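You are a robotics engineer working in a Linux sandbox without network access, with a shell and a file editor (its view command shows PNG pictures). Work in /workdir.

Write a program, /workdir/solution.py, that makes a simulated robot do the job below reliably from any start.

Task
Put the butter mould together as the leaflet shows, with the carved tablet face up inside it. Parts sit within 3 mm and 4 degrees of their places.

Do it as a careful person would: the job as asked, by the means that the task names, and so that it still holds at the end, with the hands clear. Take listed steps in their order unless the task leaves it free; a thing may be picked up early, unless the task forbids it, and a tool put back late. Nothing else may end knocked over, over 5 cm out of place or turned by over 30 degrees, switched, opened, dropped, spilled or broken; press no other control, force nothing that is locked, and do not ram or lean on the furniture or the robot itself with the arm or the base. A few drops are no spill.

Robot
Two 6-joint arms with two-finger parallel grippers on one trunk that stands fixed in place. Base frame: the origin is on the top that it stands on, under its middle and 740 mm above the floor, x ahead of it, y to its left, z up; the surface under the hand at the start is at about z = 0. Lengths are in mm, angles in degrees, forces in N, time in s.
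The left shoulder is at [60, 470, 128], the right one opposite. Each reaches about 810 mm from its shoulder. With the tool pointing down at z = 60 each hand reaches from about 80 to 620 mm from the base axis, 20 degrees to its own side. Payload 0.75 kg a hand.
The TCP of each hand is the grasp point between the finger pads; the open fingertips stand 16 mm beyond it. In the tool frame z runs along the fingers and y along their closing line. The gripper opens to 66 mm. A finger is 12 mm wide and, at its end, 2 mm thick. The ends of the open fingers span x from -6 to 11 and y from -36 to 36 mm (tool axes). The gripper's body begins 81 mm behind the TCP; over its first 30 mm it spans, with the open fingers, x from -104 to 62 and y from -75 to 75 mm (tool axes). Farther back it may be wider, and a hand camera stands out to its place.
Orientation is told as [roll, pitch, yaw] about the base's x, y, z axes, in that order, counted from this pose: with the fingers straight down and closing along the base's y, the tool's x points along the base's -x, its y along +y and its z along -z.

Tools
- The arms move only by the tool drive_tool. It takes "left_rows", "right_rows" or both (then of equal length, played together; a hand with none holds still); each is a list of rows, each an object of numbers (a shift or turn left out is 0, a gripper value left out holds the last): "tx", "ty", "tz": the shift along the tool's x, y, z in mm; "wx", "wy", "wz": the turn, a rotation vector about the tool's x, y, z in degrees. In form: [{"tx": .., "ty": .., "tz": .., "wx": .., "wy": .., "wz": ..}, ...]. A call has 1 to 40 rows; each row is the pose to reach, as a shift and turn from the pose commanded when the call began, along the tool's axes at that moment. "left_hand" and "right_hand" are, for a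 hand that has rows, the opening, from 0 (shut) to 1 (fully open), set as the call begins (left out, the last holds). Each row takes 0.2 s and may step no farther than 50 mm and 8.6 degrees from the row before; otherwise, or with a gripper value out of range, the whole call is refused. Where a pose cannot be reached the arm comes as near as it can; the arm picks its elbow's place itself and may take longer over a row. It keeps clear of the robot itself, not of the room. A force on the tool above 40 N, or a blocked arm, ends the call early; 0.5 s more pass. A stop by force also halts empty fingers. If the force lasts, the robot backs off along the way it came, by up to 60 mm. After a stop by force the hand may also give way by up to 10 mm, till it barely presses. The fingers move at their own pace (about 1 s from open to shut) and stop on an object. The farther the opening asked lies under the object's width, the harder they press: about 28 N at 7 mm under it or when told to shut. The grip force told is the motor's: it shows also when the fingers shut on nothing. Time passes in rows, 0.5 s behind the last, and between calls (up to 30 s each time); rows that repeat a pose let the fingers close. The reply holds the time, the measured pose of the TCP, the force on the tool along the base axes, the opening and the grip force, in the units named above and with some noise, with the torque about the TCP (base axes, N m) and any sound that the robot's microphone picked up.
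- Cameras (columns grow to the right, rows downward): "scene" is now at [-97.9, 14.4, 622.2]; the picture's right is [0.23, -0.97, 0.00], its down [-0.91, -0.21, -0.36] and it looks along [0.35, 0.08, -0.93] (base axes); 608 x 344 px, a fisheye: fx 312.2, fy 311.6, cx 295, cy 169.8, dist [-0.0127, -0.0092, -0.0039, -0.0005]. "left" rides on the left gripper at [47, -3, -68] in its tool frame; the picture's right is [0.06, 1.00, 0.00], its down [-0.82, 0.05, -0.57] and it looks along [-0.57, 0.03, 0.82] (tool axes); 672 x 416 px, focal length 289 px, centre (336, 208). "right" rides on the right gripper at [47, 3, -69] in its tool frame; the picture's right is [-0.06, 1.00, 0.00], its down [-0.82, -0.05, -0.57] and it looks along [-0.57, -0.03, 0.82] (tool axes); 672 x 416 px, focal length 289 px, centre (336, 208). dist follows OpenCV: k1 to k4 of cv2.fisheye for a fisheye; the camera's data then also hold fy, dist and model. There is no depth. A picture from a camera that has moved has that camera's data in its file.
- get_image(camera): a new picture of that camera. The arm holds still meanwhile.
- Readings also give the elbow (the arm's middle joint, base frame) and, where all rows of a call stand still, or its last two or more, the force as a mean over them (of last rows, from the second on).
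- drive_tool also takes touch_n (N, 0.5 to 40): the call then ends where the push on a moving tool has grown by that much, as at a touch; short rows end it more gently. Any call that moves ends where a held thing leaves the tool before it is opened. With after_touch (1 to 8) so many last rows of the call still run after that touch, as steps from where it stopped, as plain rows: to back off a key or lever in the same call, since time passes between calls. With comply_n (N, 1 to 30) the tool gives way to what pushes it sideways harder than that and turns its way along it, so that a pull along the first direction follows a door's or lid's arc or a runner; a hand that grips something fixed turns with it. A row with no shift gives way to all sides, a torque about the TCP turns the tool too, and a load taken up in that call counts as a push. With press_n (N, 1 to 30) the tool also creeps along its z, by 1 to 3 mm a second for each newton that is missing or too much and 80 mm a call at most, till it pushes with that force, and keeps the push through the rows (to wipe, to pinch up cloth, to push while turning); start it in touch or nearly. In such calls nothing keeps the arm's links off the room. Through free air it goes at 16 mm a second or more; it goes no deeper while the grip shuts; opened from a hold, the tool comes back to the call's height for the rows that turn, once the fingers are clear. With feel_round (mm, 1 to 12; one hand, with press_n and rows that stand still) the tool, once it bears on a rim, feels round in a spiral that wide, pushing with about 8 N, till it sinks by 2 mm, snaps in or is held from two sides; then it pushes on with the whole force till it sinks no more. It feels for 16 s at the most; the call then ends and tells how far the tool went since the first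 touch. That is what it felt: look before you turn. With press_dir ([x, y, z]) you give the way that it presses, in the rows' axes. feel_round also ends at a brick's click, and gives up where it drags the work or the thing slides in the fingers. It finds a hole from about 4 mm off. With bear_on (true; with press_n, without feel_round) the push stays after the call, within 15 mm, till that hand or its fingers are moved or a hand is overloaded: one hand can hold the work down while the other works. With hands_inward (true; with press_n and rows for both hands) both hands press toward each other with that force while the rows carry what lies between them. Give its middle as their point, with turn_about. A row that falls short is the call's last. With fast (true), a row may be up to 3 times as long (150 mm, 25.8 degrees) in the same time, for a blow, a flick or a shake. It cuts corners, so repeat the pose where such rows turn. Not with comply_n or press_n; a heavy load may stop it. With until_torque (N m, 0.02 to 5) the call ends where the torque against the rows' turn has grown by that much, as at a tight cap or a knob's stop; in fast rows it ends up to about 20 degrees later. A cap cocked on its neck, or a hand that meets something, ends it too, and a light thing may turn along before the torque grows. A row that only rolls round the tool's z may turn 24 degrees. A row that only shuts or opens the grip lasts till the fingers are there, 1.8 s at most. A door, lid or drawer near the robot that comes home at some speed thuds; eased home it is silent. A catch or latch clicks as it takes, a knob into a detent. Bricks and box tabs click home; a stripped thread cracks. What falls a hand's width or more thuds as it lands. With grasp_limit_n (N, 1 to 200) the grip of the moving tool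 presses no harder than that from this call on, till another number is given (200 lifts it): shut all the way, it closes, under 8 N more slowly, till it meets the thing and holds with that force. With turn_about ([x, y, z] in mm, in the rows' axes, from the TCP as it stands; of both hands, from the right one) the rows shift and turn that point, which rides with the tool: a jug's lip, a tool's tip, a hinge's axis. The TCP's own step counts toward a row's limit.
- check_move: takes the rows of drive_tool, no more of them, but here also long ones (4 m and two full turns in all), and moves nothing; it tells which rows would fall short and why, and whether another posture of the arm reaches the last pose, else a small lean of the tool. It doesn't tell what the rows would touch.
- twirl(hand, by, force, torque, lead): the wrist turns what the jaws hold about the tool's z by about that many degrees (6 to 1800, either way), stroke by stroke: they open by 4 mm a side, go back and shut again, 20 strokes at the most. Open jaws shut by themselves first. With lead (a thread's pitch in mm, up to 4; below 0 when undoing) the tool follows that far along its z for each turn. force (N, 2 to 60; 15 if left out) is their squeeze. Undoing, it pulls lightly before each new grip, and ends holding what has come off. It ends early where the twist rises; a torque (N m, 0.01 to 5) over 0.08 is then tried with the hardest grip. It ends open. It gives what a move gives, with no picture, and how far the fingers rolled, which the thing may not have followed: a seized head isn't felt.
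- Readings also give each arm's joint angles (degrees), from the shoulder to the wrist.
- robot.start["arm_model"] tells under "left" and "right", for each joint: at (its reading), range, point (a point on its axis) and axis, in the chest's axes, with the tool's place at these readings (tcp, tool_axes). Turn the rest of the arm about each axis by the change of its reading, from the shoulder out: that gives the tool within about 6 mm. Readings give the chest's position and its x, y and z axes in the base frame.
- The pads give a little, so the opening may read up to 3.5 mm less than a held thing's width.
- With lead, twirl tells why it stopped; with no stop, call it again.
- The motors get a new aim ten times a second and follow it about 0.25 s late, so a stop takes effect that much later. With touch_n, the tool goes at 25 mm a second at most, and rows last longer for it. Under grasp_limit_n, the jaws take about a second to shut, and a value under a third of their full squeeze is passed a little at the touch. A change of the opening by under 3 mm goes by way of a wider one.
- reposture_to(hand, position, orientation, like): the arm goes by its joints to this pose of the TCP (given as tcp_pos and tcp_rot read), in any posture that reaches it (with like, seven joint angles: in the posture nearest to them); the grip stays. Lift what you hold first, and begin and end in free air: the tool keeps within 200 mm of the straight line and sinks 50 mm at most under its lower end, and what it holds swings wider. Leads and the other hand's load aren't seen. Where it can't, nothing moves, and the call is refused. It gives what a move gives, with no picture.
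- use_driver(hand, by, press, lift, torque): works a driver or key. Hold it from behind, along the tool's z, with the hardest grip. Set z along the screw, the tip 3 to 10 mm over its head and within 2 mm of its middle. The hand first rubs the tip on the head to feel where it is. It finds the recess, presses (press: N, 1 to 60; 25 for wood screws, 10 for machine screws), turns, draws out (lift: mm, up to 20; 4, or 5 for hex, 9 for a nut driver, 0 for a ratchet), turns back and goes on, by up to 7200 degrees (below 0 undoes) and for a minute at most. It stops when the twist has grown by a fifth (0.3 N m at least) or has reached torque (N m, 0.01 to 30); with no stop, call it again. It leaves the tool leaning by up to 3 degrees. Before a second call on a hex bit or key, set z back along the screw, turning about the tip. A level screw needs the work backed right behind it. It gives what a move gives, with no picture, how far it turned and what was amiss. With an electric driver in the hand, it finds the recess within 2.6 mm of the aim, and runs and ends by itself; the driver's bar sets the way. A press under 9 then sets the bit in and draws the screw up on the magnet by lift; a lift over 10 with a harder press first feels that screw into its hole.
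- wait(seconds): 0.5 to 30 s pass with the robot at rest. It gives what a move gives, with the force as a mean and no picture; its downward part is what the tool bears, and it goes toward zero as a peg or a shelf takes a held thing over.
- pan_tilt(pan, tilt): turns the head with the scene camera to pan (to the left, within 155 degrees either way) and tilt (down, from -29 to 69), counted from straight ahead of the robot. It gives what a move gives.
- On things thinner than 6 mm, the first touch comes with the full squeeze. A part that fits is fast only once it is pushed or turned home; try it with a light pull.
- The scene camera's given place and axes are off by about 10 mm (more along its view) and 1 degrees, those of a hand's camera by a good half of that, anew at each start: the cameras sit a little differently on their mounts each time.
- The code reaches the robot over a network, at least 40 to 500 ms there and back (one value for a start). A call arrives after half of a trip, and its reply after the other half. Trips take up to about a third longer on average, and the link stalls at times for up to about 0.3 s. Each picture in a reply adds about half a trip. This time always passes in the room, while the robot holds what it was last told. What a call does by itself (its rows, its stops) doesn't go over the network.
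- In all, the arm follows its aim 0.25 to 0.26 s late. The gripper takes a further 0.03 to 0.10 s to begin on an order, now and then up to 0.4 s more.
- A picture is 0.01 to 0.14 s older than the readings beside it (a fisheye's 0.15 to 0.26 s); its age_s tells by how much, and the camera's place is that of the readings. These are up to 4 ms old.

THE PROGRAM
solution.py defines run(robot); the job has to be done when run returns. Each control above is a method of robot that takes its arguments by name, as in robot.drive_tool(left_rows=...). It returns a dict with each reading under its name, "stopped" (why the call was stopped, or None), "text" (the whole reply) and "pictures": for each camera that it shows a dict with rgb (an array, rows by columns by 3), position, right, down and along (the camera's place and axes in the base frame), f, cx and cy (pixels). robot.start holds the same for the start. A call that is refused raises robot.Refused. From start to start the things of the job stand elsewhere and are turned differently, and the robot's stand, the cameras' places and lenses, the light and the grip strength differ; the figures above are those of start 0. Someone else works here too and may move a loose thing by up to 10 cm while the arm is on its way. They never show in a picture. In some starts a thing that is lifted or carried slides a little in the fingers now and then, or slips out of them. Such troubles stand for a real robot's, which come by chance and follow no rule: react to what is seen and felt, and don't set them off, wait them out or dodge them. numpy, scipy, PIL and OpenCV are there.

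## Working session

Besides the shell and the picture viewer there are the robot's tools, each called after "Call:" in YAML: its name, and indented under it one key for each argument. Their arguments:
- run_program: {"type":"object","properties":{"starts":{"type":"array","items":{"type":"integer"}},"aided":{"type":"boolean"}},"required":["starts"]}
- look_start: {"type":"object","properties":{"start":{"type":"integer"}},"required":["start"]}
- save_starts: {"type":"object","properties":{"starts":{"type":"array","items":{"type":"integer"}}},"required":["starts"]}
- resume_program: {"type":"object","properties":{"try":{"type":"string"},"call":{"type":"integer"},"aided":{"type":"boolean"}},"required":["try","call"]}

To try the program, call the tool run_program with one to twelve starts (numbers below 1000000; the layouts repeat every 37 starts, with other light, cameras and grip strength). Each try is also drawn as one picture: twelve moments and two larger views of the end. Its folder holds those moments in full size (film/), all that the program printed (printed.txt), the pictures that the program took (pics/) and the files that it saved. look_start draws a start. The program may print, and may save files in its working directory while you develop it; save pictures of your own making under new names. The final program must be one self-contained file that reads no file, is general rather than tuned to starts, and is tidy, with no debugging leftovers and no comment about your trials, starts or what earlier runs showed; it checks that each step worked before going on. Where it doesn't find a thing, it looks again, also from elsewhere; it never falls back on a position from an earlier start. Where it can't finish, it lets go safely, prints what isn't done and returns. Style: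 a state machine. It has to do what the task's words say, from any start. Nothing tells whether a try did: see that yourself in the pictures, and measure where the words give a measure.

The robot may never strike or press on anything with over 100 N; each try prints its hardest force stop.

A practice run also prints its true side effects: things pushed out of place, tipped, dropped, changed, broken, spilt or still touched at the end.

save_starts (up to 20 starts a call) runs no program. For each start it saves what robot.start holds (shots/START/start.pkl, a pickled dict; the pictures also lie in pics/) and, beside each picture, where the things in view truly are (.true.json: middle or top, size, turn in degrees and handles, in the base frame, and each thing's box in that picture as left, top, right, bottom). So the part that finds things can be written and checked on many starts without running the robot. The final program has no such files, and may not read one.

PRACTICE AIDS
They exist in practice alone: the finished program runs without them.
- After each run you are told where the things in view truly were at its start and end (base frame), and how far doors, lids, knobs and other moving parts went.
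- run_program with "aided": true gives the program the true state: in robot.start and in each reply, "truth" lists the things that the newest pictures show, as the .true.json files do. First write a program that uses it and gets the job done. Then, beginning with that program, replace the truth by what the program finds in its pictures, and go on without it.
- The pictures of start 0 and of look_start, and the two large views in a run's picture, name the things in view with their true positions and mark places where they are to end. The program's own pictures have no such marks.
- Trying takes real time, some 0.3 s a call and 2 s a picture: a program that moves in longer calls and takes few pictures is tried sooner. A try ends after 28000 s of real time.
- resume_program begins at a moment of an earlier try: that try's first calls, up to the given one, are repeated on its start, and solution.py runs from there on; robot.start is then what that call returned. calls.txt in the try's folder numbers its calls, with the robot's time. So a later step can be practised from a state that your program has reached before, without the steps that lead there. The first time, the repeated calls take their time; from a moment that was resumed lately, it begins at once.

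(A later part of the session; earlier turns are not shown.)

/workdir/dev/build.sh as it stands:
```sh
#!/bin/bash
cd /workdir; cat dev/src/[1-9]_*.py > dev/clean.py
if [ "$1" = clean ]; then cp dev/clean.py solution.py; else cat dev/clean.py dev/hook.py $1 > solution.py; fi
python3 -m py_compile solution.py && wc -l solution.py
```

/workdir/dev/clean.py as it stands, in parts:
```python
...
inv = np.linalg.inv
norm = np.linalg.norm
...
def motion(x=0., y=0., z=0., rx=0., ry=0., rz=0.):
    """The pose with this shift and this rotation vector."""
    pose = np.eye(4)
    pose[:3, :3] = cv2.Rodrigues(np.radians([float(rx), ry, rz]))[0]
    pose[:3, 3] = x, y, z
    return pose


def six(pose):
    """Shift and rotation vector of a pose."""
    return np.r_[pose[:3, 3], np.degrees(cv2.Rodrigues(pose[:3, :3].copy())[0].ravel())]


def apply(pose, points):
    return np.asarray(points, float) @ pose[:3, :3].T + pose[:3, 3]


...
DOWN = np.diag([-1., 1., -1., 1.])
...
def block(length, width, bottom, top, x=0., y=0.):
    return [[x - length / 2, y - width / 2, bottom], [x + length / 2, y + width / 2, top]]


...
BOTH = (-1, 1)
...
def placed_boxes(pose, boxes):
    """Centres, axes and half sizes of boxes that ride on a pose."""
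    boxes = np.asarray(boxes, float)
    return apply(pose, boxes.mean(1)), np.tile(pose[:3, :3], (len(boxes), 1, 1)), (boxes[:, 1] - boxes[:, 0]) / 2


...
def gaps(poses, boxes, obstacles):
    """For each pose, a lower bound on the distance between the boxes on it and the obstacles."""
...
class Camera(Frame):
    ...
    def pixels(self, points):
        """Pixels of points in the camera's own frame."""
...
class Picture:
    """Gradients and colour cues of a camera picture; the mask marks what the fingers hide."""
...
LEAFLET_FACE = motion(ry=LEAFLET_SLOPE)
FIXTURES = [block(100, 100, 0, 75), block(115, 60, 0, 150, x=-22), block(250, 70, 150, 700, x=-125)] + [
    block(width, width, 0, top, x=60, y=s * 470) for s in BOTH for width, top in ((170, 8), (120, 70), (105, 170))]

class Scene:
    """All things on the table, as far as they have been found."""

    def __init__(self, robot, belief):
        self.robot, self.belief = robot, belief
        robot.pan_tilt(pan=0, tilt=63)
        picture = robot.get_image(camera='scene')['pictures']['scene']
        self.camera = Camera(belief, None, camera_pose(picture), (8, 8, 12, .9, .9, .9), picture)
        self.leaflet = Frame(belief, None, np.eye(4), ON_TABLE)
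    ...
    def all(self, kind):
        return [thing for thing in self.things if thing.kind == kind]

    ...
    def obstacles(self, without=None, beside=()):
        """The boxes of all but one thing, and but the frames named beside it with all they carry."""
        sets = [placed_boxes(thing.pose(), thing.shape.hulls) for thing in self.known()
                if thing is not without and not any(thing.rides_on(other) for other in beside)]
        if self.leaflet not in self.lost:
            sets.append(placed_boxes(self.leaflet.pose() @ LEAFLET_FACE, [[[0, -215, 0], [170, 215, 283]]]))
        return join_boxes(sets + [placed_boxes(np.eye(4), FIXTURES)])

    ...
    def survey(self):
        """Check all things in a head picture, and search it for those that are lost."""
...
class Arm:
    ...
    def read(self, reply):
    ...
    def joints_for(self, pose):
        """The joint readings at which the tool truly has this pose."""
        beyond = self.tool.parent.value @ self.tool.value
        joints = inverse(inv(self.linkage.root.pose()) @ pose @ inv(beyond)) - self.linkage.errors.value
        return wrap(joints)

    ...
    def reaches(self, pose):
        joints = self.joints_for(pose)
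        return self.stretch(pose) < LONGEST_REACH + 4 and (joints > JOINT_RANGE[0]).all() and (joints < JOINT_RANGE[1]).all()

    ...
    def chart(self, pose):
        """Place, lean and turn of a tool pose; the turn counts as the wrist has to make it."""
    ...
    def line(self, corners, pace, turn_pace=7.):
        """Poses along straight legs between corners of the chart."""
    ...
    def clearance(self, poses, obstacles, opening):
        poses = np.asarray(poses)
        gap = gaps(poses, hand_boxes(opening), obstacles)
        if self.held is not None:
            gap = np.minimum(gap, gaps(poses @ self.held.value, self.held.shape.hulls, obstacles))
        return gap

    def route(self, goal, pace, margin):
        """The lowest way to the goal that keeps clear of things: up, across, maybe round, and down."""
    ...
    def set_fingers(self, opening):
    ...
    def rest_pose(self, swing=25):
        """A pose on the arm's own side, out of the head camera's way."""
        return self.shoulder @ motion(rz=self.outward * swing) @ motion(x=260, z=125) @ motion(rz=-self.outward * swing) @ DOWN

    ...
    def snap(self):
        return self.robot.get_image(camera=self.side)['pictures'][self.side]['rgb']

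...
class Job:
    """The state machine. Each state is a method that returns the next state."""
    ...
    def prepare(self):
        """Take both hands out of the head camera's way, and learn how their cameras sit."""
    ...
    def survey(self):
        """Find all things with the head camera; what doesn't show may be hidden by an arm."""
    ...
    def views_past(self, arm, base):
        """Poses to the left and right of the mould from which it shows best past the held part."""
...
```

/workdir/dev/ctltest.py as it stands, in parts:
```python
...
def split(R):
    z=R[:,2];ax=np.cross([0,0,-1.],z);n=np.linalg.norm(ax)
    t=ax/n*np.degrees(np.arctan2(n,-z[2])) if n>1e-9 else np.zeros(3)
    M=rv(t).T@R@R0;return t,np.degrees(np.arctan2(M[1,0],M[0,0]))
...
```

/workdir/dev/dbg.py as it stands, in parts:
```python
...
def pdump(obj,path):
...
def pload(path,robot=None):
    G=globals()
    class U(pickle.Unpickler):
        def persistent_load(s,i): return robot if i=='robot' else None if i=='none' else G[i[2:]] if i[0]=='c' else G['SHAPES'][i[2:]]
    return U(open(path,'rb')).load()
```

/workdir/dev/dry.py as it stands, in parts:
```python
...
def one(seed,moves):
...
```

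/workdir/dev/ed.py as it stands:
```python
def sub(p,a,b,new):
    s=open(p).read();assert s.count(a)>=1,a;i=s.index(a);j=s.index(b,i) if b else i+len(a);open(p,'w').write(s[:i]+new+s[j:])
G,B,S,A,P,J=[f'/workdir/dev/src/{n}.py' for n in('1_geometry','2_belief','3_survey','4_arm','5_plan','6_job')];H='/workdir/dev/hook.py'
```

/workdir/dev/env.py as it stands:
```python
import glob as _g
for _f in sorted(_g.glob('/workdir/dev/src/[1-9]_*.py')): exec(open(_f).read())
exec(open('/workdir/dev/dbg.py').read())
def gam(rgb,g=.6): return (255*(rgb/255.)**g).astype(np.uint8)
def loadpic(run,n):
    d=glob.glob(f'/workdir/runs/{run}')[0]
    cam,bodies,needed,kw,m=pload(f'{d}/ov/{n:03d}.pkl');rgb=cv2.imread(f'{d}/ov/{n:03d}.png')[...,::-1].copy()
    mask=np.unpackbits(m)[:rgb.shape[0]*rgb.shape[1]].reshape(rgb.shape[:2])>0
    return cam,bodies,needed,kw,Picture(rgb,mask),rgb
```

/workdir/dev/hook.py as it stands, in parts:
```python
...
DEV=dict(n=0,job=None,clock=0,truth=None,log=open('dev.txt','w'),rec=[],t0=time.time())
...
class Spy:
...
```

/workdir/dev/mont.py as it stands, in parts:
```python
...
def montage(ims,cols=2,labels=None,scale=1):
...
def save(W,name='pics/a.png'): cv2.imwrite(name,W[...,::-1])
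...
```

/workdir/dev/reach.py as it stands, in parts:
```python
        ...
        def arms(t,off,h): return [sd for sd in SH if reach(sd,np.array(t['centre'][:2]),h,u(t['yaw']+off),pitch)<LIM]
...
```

View /workdir/pics/a.png

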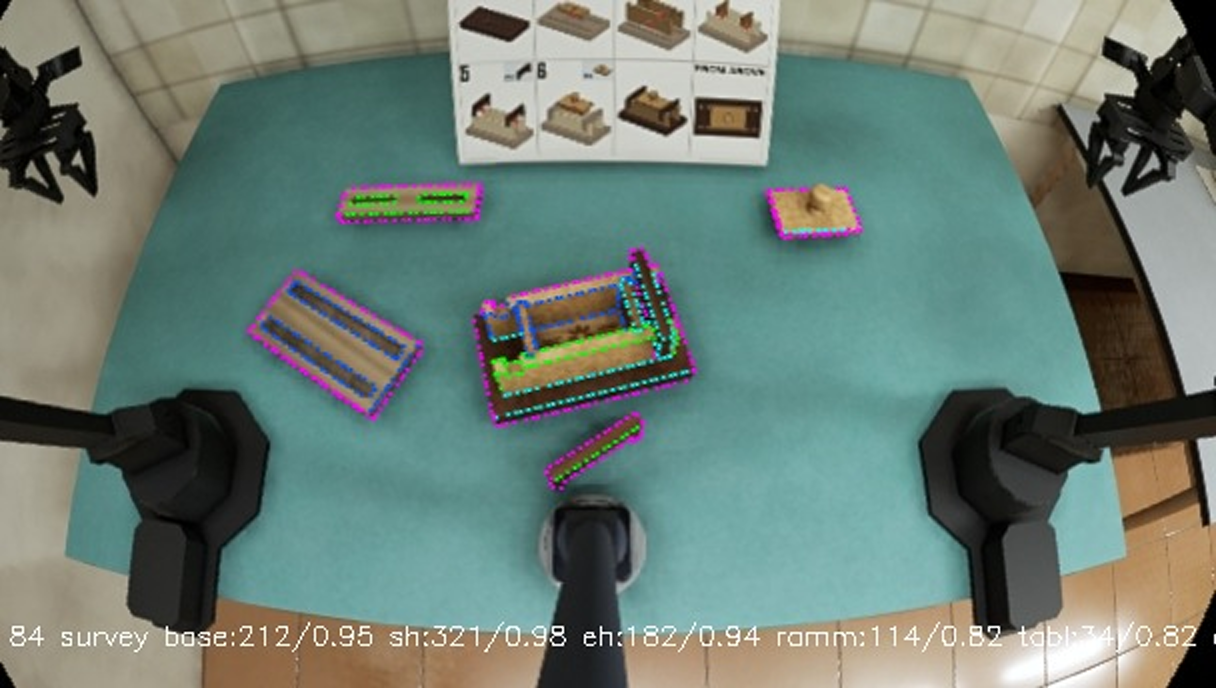

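```bash
cd /workdir; cat > dev/x4.py <<'E'
def look_pose(eye,at,up):
    z=np.subtract(at,eye,dtype=float);z/=norm(z);x=np.cross(z,up);x/=norm(x);T=np.eye(4);T[:3,:3]=np.c_[x,np.cross(z,x),z];T[:3,3]=eye;return T
def experiment(job):
    robot=job.robot;L,R=job.arms
    job.scene.survey()
    out=[]
    for arm,eye,at,up in ((R,(60,-230,190),(0,0,120),(0,0,-1)),(R,(60,-230,190),(0,0,120),(0,0,1)),(R,(20,-200,260),(0,0,150),(0,0,1)),(R,(230,-60,200),(0,0,120),(0,0,1)),(R,(230,-60,200),(0,0,120),(0,0,-1)),
        (R,(60,-230,190),(60,-470,60),(0,0,1)),(R,(300,-470,190),(60,-470,60),(0,0,1)),(R,(300,-470,190),(60,-470,60),(0,0,-1)),(R,(100,-220,220),(60,-470,60),(0,0,-1))):
        tgt=look_pose(eye,at,up)@inv(arm.camera.value)
        M=tgt@inv(DOWN)
        pitch=-np.degrees(np.arcsin(M[2,0]));roll=np.degrees(np.arctan2(M[2,1],M[2,2]));yaw=np.degrees(np.arctan2(M[1,0],M[0,0]))
        try:r=robot.reposture_to(hand=arm.side,position=list(map(float,tgt[:3,3])),orientation=[float(roll),float(pitch),float(yaw)])
        except robot.Refused as e: print(str(e)[:100]);continue
        arm.read(r);arm.read(robot.wait(seconds=1))
        rgb=arm.snap()
        cam=arm.reading@arm.camera.value
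        out.append((cam,rgb))
    pdump((R.camera,out),'hand.pkl')
def run(robot):
    job=DEV['job']=Job(Spy(robot));job.prepare();experiment(job)
E
dev/build.sh dev/x4.py
```

```text
1894 solution.py
```

Call:
run_program:
  starts: [30]

```text
start 30: the program ran to its end; ended at 54 s after 39 calls; force stops 0; side effects: none; picture: runs/023_start30/film.png
truly, at the start (base frame, mm): butter mould base middle [166.0, 46.0, 14.0], turned -74.0 degrees; carved tablet middle [348.0, 123.0, 9.0], turned 171.0 degrees; grooved side middle [262.0, 356.0, 38.0], turned -89.0 degrees; end board middle [462.0, 354.0, 34.0], turned -104.0 degrees; wooden clamp middle [328.0, -460.0, 23.0], turned 31.0 degrees; grooved side middle [318.0, 357.0, 38.0], turned -89.0 degrees; end board middle [438.0, 261.0, 34.0], turned -104.0 degrees; wooden clamp middle [354.0, 23.0, 23.0], turned -56.0 degrees; butter rammer middle [291.0, -281.0, 32.0], turned -14.0 degrees; end holder middle [450.0, 307.0, 8.0], turned -104.0 degrees; side holder middle [290.0, 356.0, 8.0], turned -89.0 degrees; leaflet middle [626.0, 1.0, 133.0], turned -94.0 degrees
truly, at the end (base frame, mm): butter mould base middle [166.0, 46.0, 14.0], turned -74.0 degrees; carved tablet middle [348.0, 123.0, 9.0], turned 171.0 degrees; grooved side middle [262.0, 356.0, 38.0], turned -89.0 degrees; end board middle [462.0, 354.0, 34.0], turned -104.0 degrees; wooden clamp middle [328.0, -460.0, 23.0], turned 31.0 degrees; grooved side middle [318.0, 357.0, 38.0], turned -89.0 degrees; end board middle [438.0, 261.0, 34.0], turned -104.0 degrees; wooden clamp middle [354.0, 23.0, 23.0], turned -56.0 degrees; butter rammer middle [283.0, -231.0, 32.0], turned -16.0 degrees; side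 holder middle [290.0, 356.0, 8.0], turned -89.0 degrees; end holder middle [450.0, 307.0, 8.0], turned -104.0 degrees
it found no way there; nothing moved
it found no way there; nothing moved
it found no way there; nothing moved
it found no way there; nothing moved
```

```bash
cd /workdir; cat > /tmp/t1.py <<'E'
exec(open('/workdir/dev/env.py').read())
cam,out=pload('/workdir/runs/023_start30/hand.pkl')
def boxes(im,proj,B,col):
    for b in B:
        c=np.array(list(itertools.product(*np.transpose(b))))
        for i in range(8):
            for k in(1,2,4):
                if not i&k:
                    P=np.linspace(c[i],c[i|k],20);p,ok=proj(P)
                    for a,bb,o in zip(p,p[1:],ok[1:]&ok[:-1]):
                        if o:cv2.line(im,tuple(a.astype(int).tolist()),tuple(bb.astype(int).tolist()),col,1,cv2.LINE_AA)
ims=[]
for pose,rgb in out:
    print(six(pose));im=gam(rgb,.45).copy()
    def proj(P):
        q=apply(inv(pose),P);return cam.pixels(q),q[:,2]>20
    boxes(im,proj,FIXTURES,(255,0,0));ims.append(im)
save(montage(ims,2,scale=1),'/workdir/pics/a.png')
E
python3 /tmp/t1.py
```

```text
[  59.95 -229.52  184.7    17.35 -137.31 -100.36]
[  20.17 -199.58  259.83 -118.7    -5.82    3.3 ]
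[228.82 -61.85 194.8   72.63 -95.42 -67.96]
[ 299.46 -471.66  181.79   89.    -87.84  -54.48]
[ 102.43 -220.41  211.02  120.32   -9.36   -5.78]
```

View /workdir/pics/a.png

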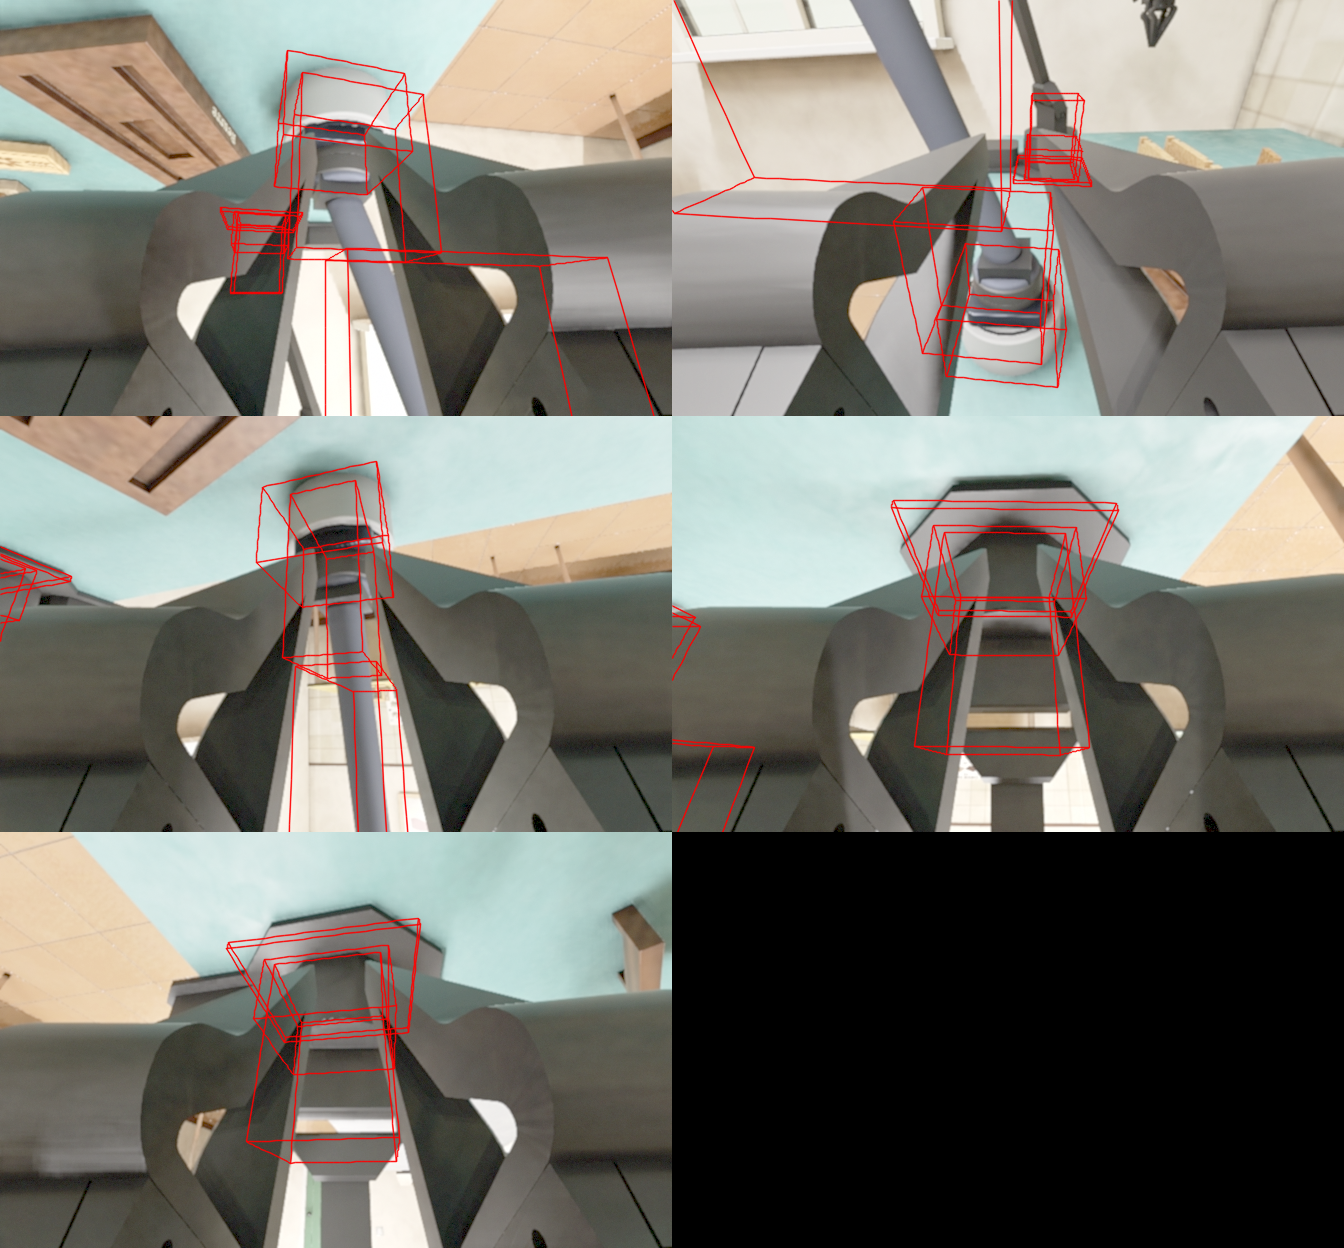

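```bash
cd /workdir; python3 - <<'E'
s=open('dev/x4.py').read()
i=s.index('    for arm,eye');j=s.index('        tgt=look')
s=s[:i]+'''    R.set_fingers(66)
    for arm,eye,at,up in ((R,(30,-260,200),(0,0,150),(0,0,-1)),(R,(10,-230,230),(0,0,30),(0,0,1)),(R,(230,-60,200),(0,0,170),(0,0,-1)),(R,(170,-170,220),(0,0,170),(0,0,-1)),
        (R,(300,-470,230),(60,-470,140),(0,0,-1)),(R,(80,-220,240),(60,-470,140),(0,0,-1))):
'''+s[j:]
open('dev/x4.py','w').write(s)
E
dev/build.sh dev/x4.py
```

```text
1895 solution.py
```

Call:
run_program:
  starts: [30]

```text
start 30: the program ran to its end; ended at 60 s after 40 calls; force stops 0; side effects: none; picture: runs/024_start30/film.png
truly, at the start (base frame, mm): butter mould base middle [166.0, 46.0, 14.0], turned -74.0 degrees; carved tablet middle [348.0, 123.0, 9.0], turned 171.0 degrees; grooved side middle [262.0, 356.0, 38.0], turned -89.0 degrees; end board middle [462.0, 354.0, 34.0], turned -104.0 degrees; wooden clamp middle [328.0, -460.0, 23.0], turned 31.0 degrees; grooved side middle [318.0, 357.0, 38.0], turned -89.0 degrees; end board middle [438.0, 261.0, 34.0], turned -104.0 degrees; wooden clamp middle [354.0, 23.0, 23.0], turned -56.0 degrees; butter rammer middle [291.0, -281.0, 32.0], turned -14.0 degrees; end holder middle [450.0, 307.0, 8.0], turned -104.0 degrees; side holder middle [290.0, 356.0, 8.0], turned -89.0 degrees; leaflet middle [626.0, 1.0, 133.0], turned -94.0 degrees
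truly, at the end (base frame, mm): butter mould base middle [166.0, 46.0, 14.0], turned -74.0 degrees; carved tablet middle [348.0, 123.0, 9.0], turned 171.0 degrees; grooved side middle [262.0, 356.0, 38.0], turned -89.0 degrees; end board middle [462.0, 354.0, 34.0], turned -104.0 degrees; wooden clamp middle [328.0, -460.0, 23.0], turned 31.0 degrees; grooved side middle [318.0, 357.0, 38.0], turned -89.0 degrees; end board middle [438.0, 261.0, 34.0], turned -104.0 degrees; wooden clamp middle [354.0, 23.0, 23.0], turned -56.0 degrees; butter rammer middle [291.0, -281.0, 32.0], turned -14.0 degrees; side holder middle [290.0, 356.0, 8.0], turned -89.0 degrees; end holder middle [450.0, 307.0, 8.0], turned -104.0 degrees
```

```bash
cd /workdir; python3 - <<'E'
s=open('/tmp/t1.py').read().replace('023_','024_')
s=s.replace("boxes(im,proj,FIXTURES,(255,0,0))","""boxes(im,proj,[block(100,100,0,50),block(72,72,50,100),block(46,46,100,130)]+[block(width, width, 0, top, x=60, y=s * 470) for s in BOTH for width, top in ((200, 10), (100, 70), (100, 170))],(255,0,0))
    boxes(im,lambda P:proj(apply(motion(z=100,ry=-22),P)),[block(40,40,0,450)],(0,0,255))""")
open('/tmp/t1.py','w').write(s)
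E
python3 /tmp/t1.py
```

```text
[  30.66 -259.86  195.15    7.77 -136.74 -110.62]
[  10.19 -229.5   229.   -131.3    -2.52    1.05]
[229.05 -61.58 194.74  66.16 -86.2  -75.1 ]
[ 171.62 -168.1   210.41   45.29 -112.6   -89.55]
[ 297.85 -472.08  227.89   84.41  -83.59  -58.4 ]
[  82.48 -221.86  237.19  111.42   -4.17   -3.32]
```

View /workdir/pics/a.png

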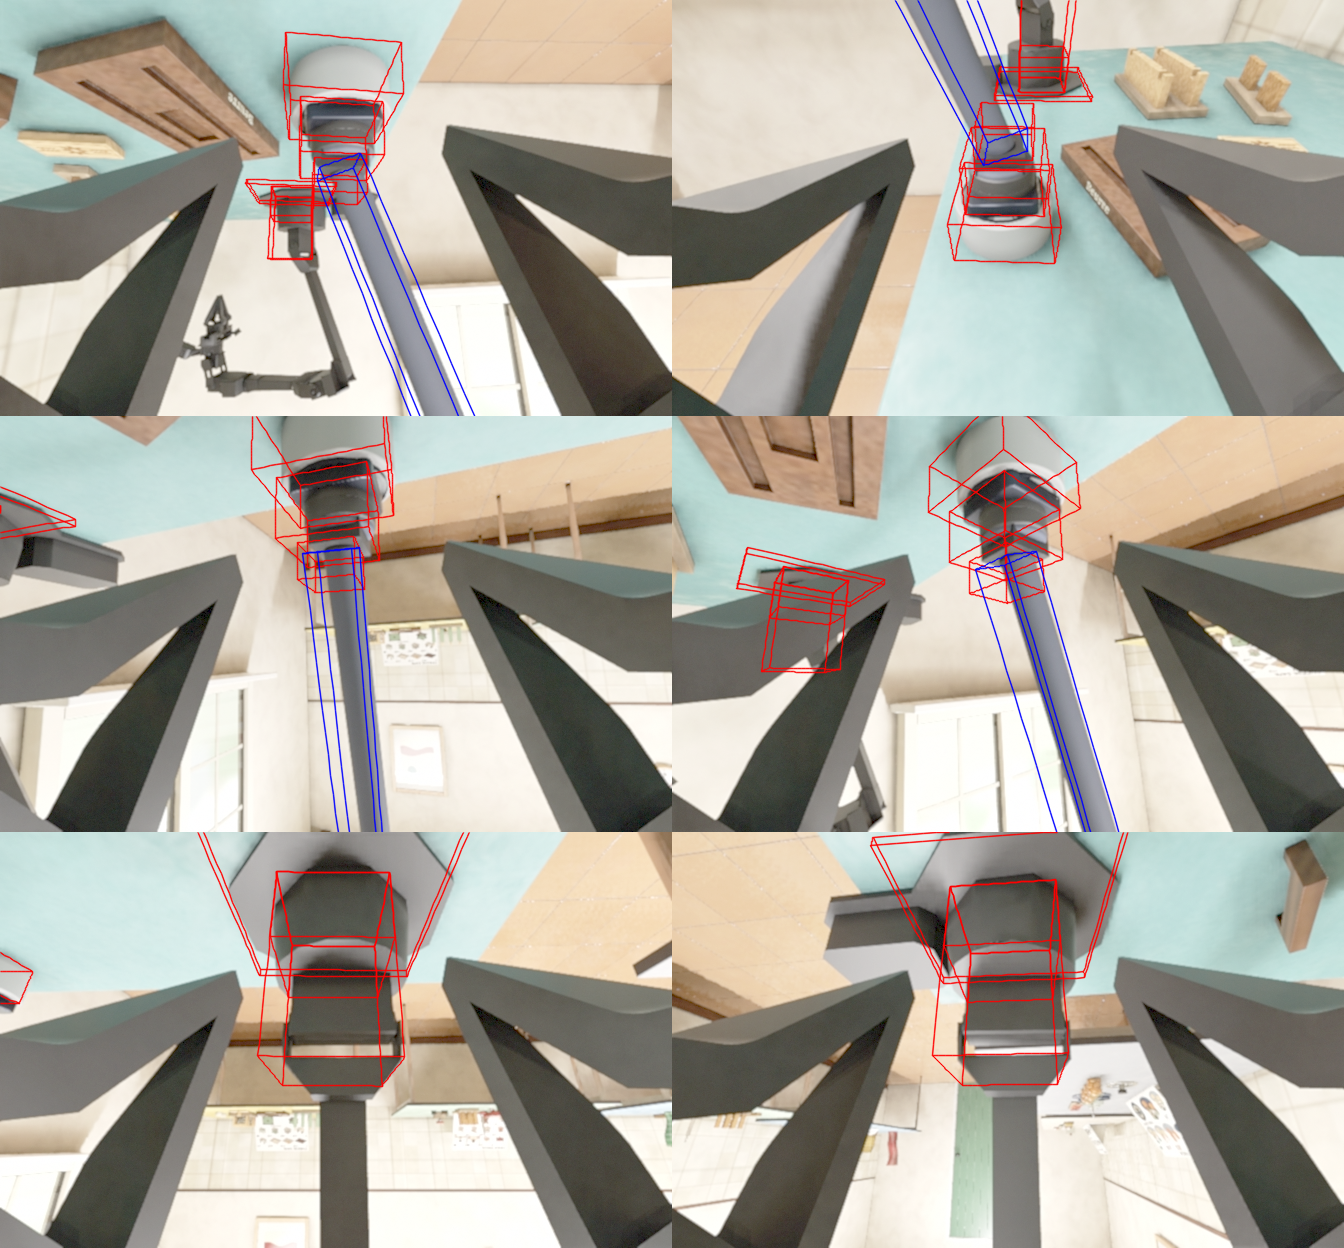

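```bash
cd /workdir; pkill -f dry.py; grep -c . /tmp/d3.txt; grep "FAIL\|TROUBLE\|TOUCH\|JOINT\|Error" /tmp/d3.txt | cut -c1-200; cat > /tmp/e1.py <<'E'
exec(open('/workdir/dev/ed.py').read())
sub(S,"FIXTURES = [","class Scene",'''TRUNK = [block(100, 100, 0, 50), block(72, 72, 50, 75), block(52, 52, 75, 110)]
ARM_FOOT = [block(170, 170, 0, 6), block(120, 120, 0, 70), block(105, 105, 0, 170), block(110, 90, 0, 45, x=-115)]
FIXTURES = [placed_boxes(np.eye(4), TRUNK), placed_boxes(motion(z=100, ry=-22), [block(42, 42, 0, 500)]),
            placed_boxes(motion(60, 470), ARM_FOOT), placed_boxes(motion(60, -470), ARM_FOOT)]


''')
sub(S,"sets + [placed_boxes(np.eye(4), FIXTURES)]",None,"sets + FIXTURES")
E
python3 /tmp/e1.py; grep -B6 -A3 "RECOVER.*no clear" runs/022_start48/dev.txt runs/022_start64/dev.txt | cut -c1-200; ls runs/022_start48/st runs/022_start64/st | grep "^2[4-8].*\(carry\|survey\)" | tr '\n' ' '
```

```text
70
46 FAIL bT0 t1 s2 s2 e0 e1 c1 | moved tablet; moved clamp; TROUBLE choose no arm can bring the clamp on x7
48 OK bT0 t1 s2 s2 e0 e0 c1 c1 r1 | moved end holder; moved clamp; TROUBLE carry there is no clear way for the right arm
78 FAIL bT0 | moved tablet; TROUBLE choose no arm can bring the tablet on x7
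83 OK bT0 t1 s2 s2 e0 e1 c1 cT10 c3 r1 | moved side holder; TOUCH grasp clamp -3; FAR enter clamp; FAR seat clamp x2
85 OK bT0 t1 s2 s3 e0 e1 c1 c1 r1 | moved base; moved clamp; TROUBLE carry there is no clear way for the right arm
runs/022_start48/dev.txt-[  654] INSPECT call 260 right rammer w 65.7
runs/022_start48/dev.txt-[  665]   pic 80 call 263 (0.5s) *ramm:173/0.67 [ 1.9 -0.3 -0.5 -0.1 -0.2 -0.1]
runs/022_start48/dev.txt-[  665]   plan right rammer cost 0.7 grasp [ 0.  3. 53. -6.  6. 90.] at [   4. -139.   -0.] seat [ 0.  0. 65.  0.  0.  0.]
runs/022_start48/dev.txt-[  665] GRASP call 263 right rammer w 65.7
runs/022_start48/dev.txt-[  673]   pic 81 call 266 (0.2s) *ramm:187/0.92 [ 0.7 -0.1  1.2  0.  -0.  -0.1]
runs/022_start48/dev.txt-[  683] CARRY call 270 right rammer w 29.1
runs/022_start48/dev.txt:[  683] RECOVER call 270 right rammer w 29.1 Trouble('there is no clear way for the right arm')
runs/022_start48/dev.txt-[  683] RETREAT call 270 right rammer w 29.1
runs/022_start48/dev.txt-[  691] SURVEY call 271
runs/022_start48/dev.txt-[  701]   HEAD 82 call 274 (0.3s) base:198/0.90 sh:382/0.99 eh:182/0.97 ramm:105/0.53 tabl:44/0.82 clam:92/0.74 clam:83/0.86 side:121/0.95 side:122/0.84 end:36/0.95 end:35/0.9
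--
runs/022_start64/dev.txt-[  562]   RESULT clamp RELEASE looks 2 true [-1.8  0.7  0.3] tilt 0 err [ 1.  -0.5 -0.1] [-0.8  0.6  0.2 -0.1  0.   0.2] hand [-1.5 -0.  -2.5  0.2  1.8  0.2]
runs/022_start64/dev.txt-[  562] RELEASE call 249 right clamp w 12.8
runs/022_start64/dev.txt-[  570] CHECK call 252 right clamp w 36.0
runs/022_start64/dev.txt-[  572]   pic 76 call 254 (0.7s) *base:246/0.99 sh:291/0.97 eh:70/0.96 ramm:79/0.78 tabl:21/1.00 *clam:92/0.86 clam:68/0.91 side:103/1.00 side:135/0.96 end:66/0.96 [ 0.5 -0.  
runs/022_start64/dev.txt-[  572]   SEATED clamp [-0.4  0.2 -0.5  0.1  0.2  0.6] true [-0.8  0.5  0.3] tilt 0 err [ 0.5 -0.3 -0.8] others [1.3 1.3 1.3 0.3 0.8 0.6]
runs/022_start64/dev.txt-[  572] SURVEY call 254
runs/022_start64/dev.txt:[  572] RECOVER call 254 right clamp w 65.9 Trouble('there is no clear way for the right arm')
runs/022_start64/dev.txt-[  572] RETREAT call 254 right clamp w 65.9
runs/022_start64/dev.txt-[  580] SURVEY call 257
runs/022_start64/dev.txt-[  588]   HEAD 77 call 259 (0.3s) base:202/0.89 sh:362/0.95 eh:185/0.94 ramm:118/0.86 tabl:31/0.37 clam:98/0.56 clam:85/0.70 side:115/0.84 side:109/0.82 end:33/0.87 end:48/0.8
242_carry.pkl 258_survey.pkl 270_carry.pkl 271_survey.pkl 275_carry.pkl 254_survey.pkl 257_survey.pkl 268_carry.pkl 28_survey.pkl 
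```

```bash
cd /workdir; cat > /tmp/t1.py <<'E'
exec(open('/workdir/dev/env.py').read())
class R:
    class Refused(Exception):pass
np.set_printoptions(precision=0,suppress=True,linewidth=200)
def show(j,arm,goal):
    ob=j.scene.obstacles(arm.held)
    try:print('route',len(arm.route(goal,42,22)))
    except Trouble as t:print(t)
    s,e=arm.chart(arm.pose()),arm.chart(goal);print(s,arm.linkage.joints,e,arm.joints_for(goal))
    c=[np.r_[u[:2],max(s[2],e[2])+40,u[3:]] for u in(s,e)]
    P=arm.line([s]+c+[e],60,14)
    for p,g in zip(P,arm.clearance(P,ob,arm.opening)):print(arm.chart(p),round(g),arm.reaches(p),arm.joints_for(p))
j=pload('/workdir/runs/022_start64/st/254_survey.pkl',R());arm=j.arms[1];show(j,arm,arm.rest_pose())
j=pload('/workdir/runs/022_start48/st/270_carry.pkl',R());arm=j.arms[1];arm.picture=Picture(np.zeros((416,672,3),np.uint8));show(j,arm,j.views_past(arm,j.scene.base)[0])
E
python3 /tmp/t1.py
```

```text
route 17
[ 84.  45. 215.  -0.  -0.  11.] [ 88.  37.  35.  -0. 107.  75.] [ 296. -580.  253.    0.    0.    0.] [-23. -19. 105.  -1.  94. -24.]
[ 83.  21. 254.  -0.  -0.  11.] 62 True [ 87.  33.  36.  -0. 111.  75.]
[ 82.  -7. 293.  -0.  -0.  11.] 76 True [ 87.  28.  36.  -0. 116.  75.]
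[103. -12. 293.  -0.  -0.  10.] 96 True [ 85.  27.  38.  -0. 115.  74.]
[122. -69. 293.  -0.  -0.   9.] 114 True [ 81.  12.  62.  -0. 106.  71.]
[ 142. -126.  293.   -0.   -0.    8.] 132 True [ 77.   0.  77.  -0. 103.  68.]
[ 161. -182.  293.   -0.   -0.    7.] 153 True [ 71.  -9.  88.  -0. 101.  63.]
[ 180. -239.  293.   -0.   -0.    6.] 129 True [ 63. -17.  96.  -0. 102.  56.]
[ 199. -296.  293.   -0.   -0.    5.] 107 True [ 52. -24. 101.  -0. 103.  46.]
[ 219. -353.  293.   -0.   -0.    4.] 107 True [ 37. -29. 105.  -1. 104.  32.]
[ 238. -410.  293.   -0.   -0.    3.] 115 True [ 20. -31. 106.  -1. 104.  16.]
[ 257. -466.  293.   -0.   -0.    2.] 129 True [  3. -29. 105.  -1. 104.  -1.]
[ 276. -523.  293.   -0.   -0.    1.] 145 True [-12. -25. 102.  -1. 103. -14.]
[ 296. -580.  293.    0.    0.    0.] 161 True [-23. -18.  96.  -1. 101. -24.]
[ 296. -580.  253.    0.    0.    0.] 141 True [-23. -19. 105.  -1.  94. -24.]
route 28
[   1. -141.   78.    4.   -7.  212.] [ 105.    2.  119.   -9.   59. -104.] [110.   3. 176.  -8.  -0.  90.] [ 84.  31.  56.  -1. 102.  -7.]
[   1. -141.  124.    4.   -7.  212.] 36 True [ 105.   -2.  114.   -8.   68. -106.]
[   1. -141.  170.    4.   -7.  212.] 42 True [ 105.   -4.  107.   -8.   76. -107.]
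[   1. -141.  216.    4.   -7.  212.] 42 True [ 105.   -6.  100.   -7.   85. -108.]
[  12. -126.  216.    3.   -6.  200.] 26 True [102.  -3.  96.  -6.  86. -99.]
[  23. -112.  216.    1.   -6.  188.] 24 True [ 99.   0.  93.  -6.  88. -90.]
[ 34. -98. 216.   0.  -5. 175.] 18 True [ 97.   3.  89.  -5.  89. -80.]
[ 45. -83. 216.  -1.  -4. 163.] -6 True [ 95.   6.  85.  -4.  91. -70.]
[ 55. -69. 216.  -2.  -4. 151.] -7 True [ 93.  10.  80.  -3.  93. -60.]
[ 66. -54. 216.  -3.  -3. 139.] 11 True [ 91.  14.  75.  -3.  96. -50.]
[ 77. -40. 216.  -4.  -2. 126.] 21 True [ 89.  17.  69.  -2.  98. -40.]
[ 88. -26. 216.  -5.  -2. 114.] 31 True [ 87.  22.  63.  -2. 102. -29.]
[ 99. -11. 216.  -7.  -1. 102.] 44 True [ 86.  27.  55.  -1. 106. -18.]
[110.   3. 216.  -8.  -0.  90.] 52 True [ 84.  32.  46.  -1. 111.  -7.]
[110.   3. 176.  -8.  -0.  90.] 24 True [ 84.  31.  56.  -1. 102.  -7.]
```

```bash
cd /workdir; export OMP_NUM_THREADS=1 OPENBLAS_NUM_THREADS=1; cat > /tmp/t1.py <<'E'
exec(open('/workdir/dev/dry.py').read().split("if __name__")[0])
PATIENCE=5
for s in(46,83,78):one(s,2)
j=J[0];part=j.scene.all('tablet')[0];print(six(part.pose()))
for t in j.scene.things:
    if t is not part and t.parent is None:print(t.kind,six(t.pose())[[0,1,5]],gaps([part.pose()],part.shape.hulls,placed_boxes(t.pose(),t.shape.hulls)))
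E
time python3 /tmp/t1.py
```

```text
46 OK bT0 t1 s2 s2 e0 e1 c1 cT7 c3 r1 | moved tablet; moved clamp; FAR enter clamp; FAR seat clamp x2
83 OK bT0 t1 s2 s2 e0 e1 c1 c5 r1 | moved side holder
78 OK bT0 t5 s2 s2 e0 e1 c1 c2 r3 | moved tablet; moved side holder
[298.  24.  21.   0.   0. -15.]
base [298.  24. 165.] [-6.]
side holder [246. 359. -66.] [172.]
end holder [ 409.  337. -115.] [209.]
real	1m29.743s
user	1m23.832s
sys	0m5.639s
```

```bash
cd /workdir; ls runs/022_start64 runs/022_start64/pics | head -30; grep -h "SEATED rammer" runs/02[02]_*/dev.txt | sed 's/  */ /g' | cut -c1-170;  grep -h "RESULT rammer" runs/02[02]_*/dev.txt | sed 's/  */ /g' | cut -c1-170
```

```text
runs/022_start64:
calls.txt
dev.txt
film
film.png
ov
pics
printed.txt
rec.pkl
solution.py
st

runs/022_start64/pics:
000_left.json
000_left.png
000_right.json
000_right.png
000_scene.json
000_scene.png
002_scene.json
002_scene.png
005_scene.json
005_scene.png
010_left.json
010_left.png
014_left.json
014_left.png
018_right.json
018_right.png
022_right.json
[ 681] SEATED rammer [-0.7 -0. -0.7 -0.5 0.2 -0.2] true [-1. -0.3 0. ] tilt 0 err [ 0.4 0.5 -0.7] others [1.2 1.1 1.6 1.9 2.6 1.3 1. ]
[ 644] SEATED rammer [ 1.1 -2. 1.1 -2.7 -0.6 0.3] true [ 2.2 -0.4 0. ] tilt 0 err [-1.4 -0.1 1.1] others [0.3 0.3 2.1 0.9 1.3 0.5 1.8]
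[ 719] SEATED rammer [-1.5 0.2 -0.1 -0.3 0.3 -0.1] true [-1.7 -1.5 0. ] tilt 0 err [ 0.4 1.8 -0.1] others [0.4 0.8 2.6 2. 1.4 1.9 0.4]
[ 746] SEATED rammer [-1.4 1.4 0. 1. -0.8 0.3] true [-1.4 -0.4 0. ] tilt 0 err [-0.4 1.2 0. ] others [0.7 0.8 0.7 1. 0.8 0.9 1.8]
[ 621] SEATED rammer [ 1.2 -0.7 -0.5 -0.2 -0.2 0.1] true [ 1.9 -1.2 0. ] tilt 0 err [-0.8 0.6 -0.5] others [1.3 0.9 1.1 2.6 0.6 0.6 0.6]
[ 731] SEATED rammer [ 1.1 -1.9 0.1 -1.3 -0.1 0.1] true [ 1.2 -0.7 0. ] tilt 0 err [-0.2 -0.5 0.1] others [1.3 1.2 1.2 2.6 1.9 0.9 1.4]
[ 662] SEATED rammer [-1.1 -1.4 0.1 -1.2 -0.3 -0.2] true [-1. -0.3 0. ] tilt 0 err [-0.3 -0.5 0.1] others [1.2 1.3 1.3 0.6 0.8 1.7 0.7]
[ 697] SEATED rammer [-0.6 -0.8 -0.6 -1.1 -1. -0.4] true [-1. 0. 0.] tilt 0 err [-0.1 -0.2 -0.6] others [1.6 6.8 2.3 1.1 2.2 1.3 1.1]
[ 636] SEATED rammer [ 1.2 -0.5 -0.3 1.6 -0.1 0.3] true [2. 1. 0.] tilt 0 err [-0.9 -2.3 -0.3] others [1.6 0.9 1.8 0.9 2.4 0.7 1.6]
[ 704] SEATED rammer [-1.2 1.1 -0.3 0.3 0.1 -0.1] true [-1.7 1. 0. ] tilt 0 err [ 0.6 0. -0.3] others [1. 0.8 0.9 1.5 1.5 1.1 1.3]
[ 597] SEATED rammer [-0.9 0.2 -0.6 0.2 -0.2 0. ] true [0. 0. 0.] tilt 0 err [-1. 0.1 -0.6] others [1. 0.5 0.6 0.8 1.6 0.6 1.1]
[ 638] SEATED rammer [ 0.4 -2.3 1.3 -1.7 -0.3 0.3] true [ 0.7 -1.2 0. ] tilt 0 err [-0.5 -0.1 1.3] others [0.5 0.8 0.3 1.1 1.9 1.1 1.5]
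[ 705] SEATED rammer [-0.2 0.9 -0.6 0.4 -0. 0.1] true [0. 1. 0.] tilt 0 err [-0.2 -0.4 -0.6] others [1.4 2. 1.2 1.2 2.1 1.7 0.9]
[ 681] SEATED rammer [ 1. -0.8 0.3 1.1 -0.1 0.2] true [0.7 0.7 0. ] tilt 0 err [ 0.3 -2.1 0.3] others [1.3 1.2 1.6 1.2 2. 1.3 0.7]
[ 658] SEATED rammer [-0.4 0.1 -0.6 0.4 0.1 0.1] true [-1. 0.3 0. ] tilt 0 err [ 0.6 -0.4 -0.6] others [1.6 2.2 0.7 1.6 1.6 1.5 0.1]
[ 644] SEATED rammer [ 1. 0.8 0.2 0.7 0.4 -0.1] true [2. 0. 0.] tilt 0 err [-0.8 0.4 0.2] others [1.3 1. 0.8 0.9 2.9 2.3 0.8]
[ 777] SEATED rammer [-0.7 0.3 -0.6 1. -0.1 0.3] true [-1. 1. 0.] tilt 0 err [ 0.3 -1.2 -0.6] others [1.5 2.5 1.1 2.9 1.2 1.3 1.1]
[ 666] SEATED rammer [-0.3 -2.3 0.2 -1.2 -0.2 -0.3] true [-0.9 -0.5 0. ] tilt 0 err [ 0.5 -1.1 0.2] others [1. 1.1 0.9 1.2 1.8 2. 0.5]
[ 766] SEATED rammer [-0.6 2.5 0. 0.6 -0.1 0.1] true [-0. 1. 0.] tilt 0 err [-0.6 1.1 0. ] others [0.3 0.8 1. 1.2 2.1 1. 1.5]
[ 655] SEATED rammer [1.4 2.6 0.3 1.6 0.2 0.1] true [2.2 0.6 0. ] tilt 0 err [-0.7 1.1 0.3] others [1.2 0.7 0.8 0.6 1.3 0.9 1.6]
[ 646] RESULT rammer LIFT_OUT looks 1 true [ 1.2 -0.7 15. ] tilt 0 err [ 0.4 -0.6 1.4] [ 1.4 -0.8 16.4 0.2 0.1 -0.1] hand [ 1.4 -0.1 -1.5 -0.3 -0.3 -0.3]
[ 673] RESULT rammer RELEASE looks 2 true [-1. -0.3 0. ] tilt 0 err [0.1 0.1 0.1] [-1.3 0.1 0.1 -0. 0.3 0.1] hand [ 1.1 -0. -1.5 0. -0.2 -0.4]
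[ 634] RESULT rammer RELEASE looks 2 true [ 1.7 -2.6 0. ] tilt 0 err [-0.7 2.4 0.8] [ 1.1 -0.8 0.8 -0.8 0. 0.7] hand [-1.2 -0.1 -2.5 -0.4 0.2 1.8]
[ 710] RESULT rammer RELEASE looks 2 true [-1.9 -0.5 0. ] tilt 0 err [ 0.5 -0.1 0.8] [-1.3 0.5 0.8 0.4 0.4 -0.2] hand [-0.4 -0.3 -3.2 -3.3 0.1 -0.8]
[ 736] RESULT rammer RELEASE looks 2 true [-1.4 -0.4 0. ] tilt 0 err [-0.2 -0.2 0.3] [-1.6 -0.1 0.3 0.4 0.2 0.2] hand [ 0.9 -0. -2.6 -0.4 -0.5 0.1]
[ 612] RESULT rammer RELEASE looks 2 true [ 1.9 -1.2 0. ] tilt 0 err [-0.6 -0.1 0.5] [ 1.1 -1.2 0.5 0.5 -0.3 -0.2] hand [-1.5 0. -2.9 0. 0. 0.4]
[ 721] RESULT rammer RELEASE looks 2 true [ 1.4 -1.7 0. ] tilt 0 err [-0.2 -0.8 0.7] [ 1.4 -3.3 0.7 -1.1 -0. 0. ] hand [ 0. 0.1 2.7 -0.1 0.5 -2.4]
[ 654] RESULT rammer RELEASE looks 2 true [-1. -0.3 0. ] tilt 0 err [-0.4 -0.2 0.3] [-1.5 -0.3 0.3 -0.1 -0.2 -0.1] hand [-0. 0. -2.8 0.4 -0.3 -0.4]
[ 683] RESULT rammer RELEASE looks 2 true [-1. 0. 0.] tilt 0 err [-0.5 0.3 0.2] [-1. -0.8 0.2 -0.4 -0.5 -0.2] hand [ 0.3 -0.2 -3.2 -1.3 0.2 -0.4]
[ 627] RESULT rammer RELEASE looks 2 true [2. 1. 0.] tilt 0 err [-0.7 -0.1 0.9] [ 1.4 0.2 0.9 -1.1 -0.5 0.1] hand [-0.8 -0.2 -5.9 0.2 -2.6 0.1]
[ 696] RESULT rammer RELEASE looks 2 true [-2.6 1.5 0. ] tilt 0 err [1.1 0.3 0.4] [-1.4 2.3 0.4 1. 0.1 0. ] hand [ 0. -0. 1.2 -0.6 -2.4 -0.5]
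[ 589] RESULT rammer RELEASE looks 2 true [-0.3 1.4 0. ] tilt 0 err [-0.6 0. 0.6] [-1. 1.3 0.6 -0.4 -0.1 -0.2] hand [ 0.3 0.1 1.5 0.2 -1.2 0. ]
[ 629] RESULT rammer RELEASE looks 2 true [ 0.7 -1.2 0. ] tilt 0 err [-0.2 0.1 0.5] [ 0.8 -1.3 0.5 -0.2 -0.4 0.1] hand [-0.3 -0. -2.5 -0.7 -0.4 0.4]
[ 695] RESULT rammer RELEASE looks 2 true [0. 2. 0.] tilt 0 err [-0.5 -0.4 0.7] [-0.2 1.5 0.7 -0.3 -0.1 -0.1] hand [ 0. 0.2 -2.6 1.9 -0.6 -1.5]
[ 670] RESULT rammer RELEASE looks 2 true [0.7 0.7 0. ] tilt 0 err [ 0.5 -0.5 0.5] [ 1.4 -0.1 0.6 -0.6 0.2 -0. ] hand [ 0.9 0.5 -1.6 6. -1.2 -0.6]
[ 649] RESULT rammer RELEASE looks 2 true [-0.4 2.2 0. ] tilt 0 err [-0.1 -1.4 1.4] [-0.8 1.1 1.4 0. 0.5 0.3] hand [ 0.3 0.1 -0.2 1. -1.4 0.1]
[ 634] RESULT rammer RELEASE looks 2 true [2. 0. 0.] tilt 0 err [-0.4 0.4 0.2] [ 1.6 0.7 0.2 0.9 -0. 0.2] hand [-0. 0.1 1.3 -0.2 -0.1 -0.4]
[ 768] RESULT rammer RELEASE looks 2 true [-1. 2. 0.] tilt 0 err [ 0.4 -0.5 0.5] [-0.4 1.5 0.5 0.1 0.2 0.4] hand [ 0. 0.3 -2.9 0.9 1.1 -0.4]
[ 658] RESULT rammer RELEASE looks 2 true [-0.9 -0.5 0. ] tilt 0 err [ 0.1 -0.2 0.2] [-1.1 -1.1 0.2 -0.2 0.1 -0.2] hand [0.7 0. 0.7 0.2 0.4 0. ]
[ 755] RESULT rammer RELEASE looks 2 true [-0. 1. 0.] tilt 0 err [-0.7 0.3 0.1] [-1.1 1.4 0.1 0.3 -0.5 -0.1] hand [-0.2 0.5 -0.1 0.9 0.2 0.3]
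[ 646] RESULT rammer RELEASE looks 2 true [2.2 0.6 0. ] tilt 0 err [-0.9 0.1 0.4] [ 1.4 0.9 0.4 0.6 0. -0.3] hand [ 0.3 -0. 1. -0.5 -0.9 0.2]
```

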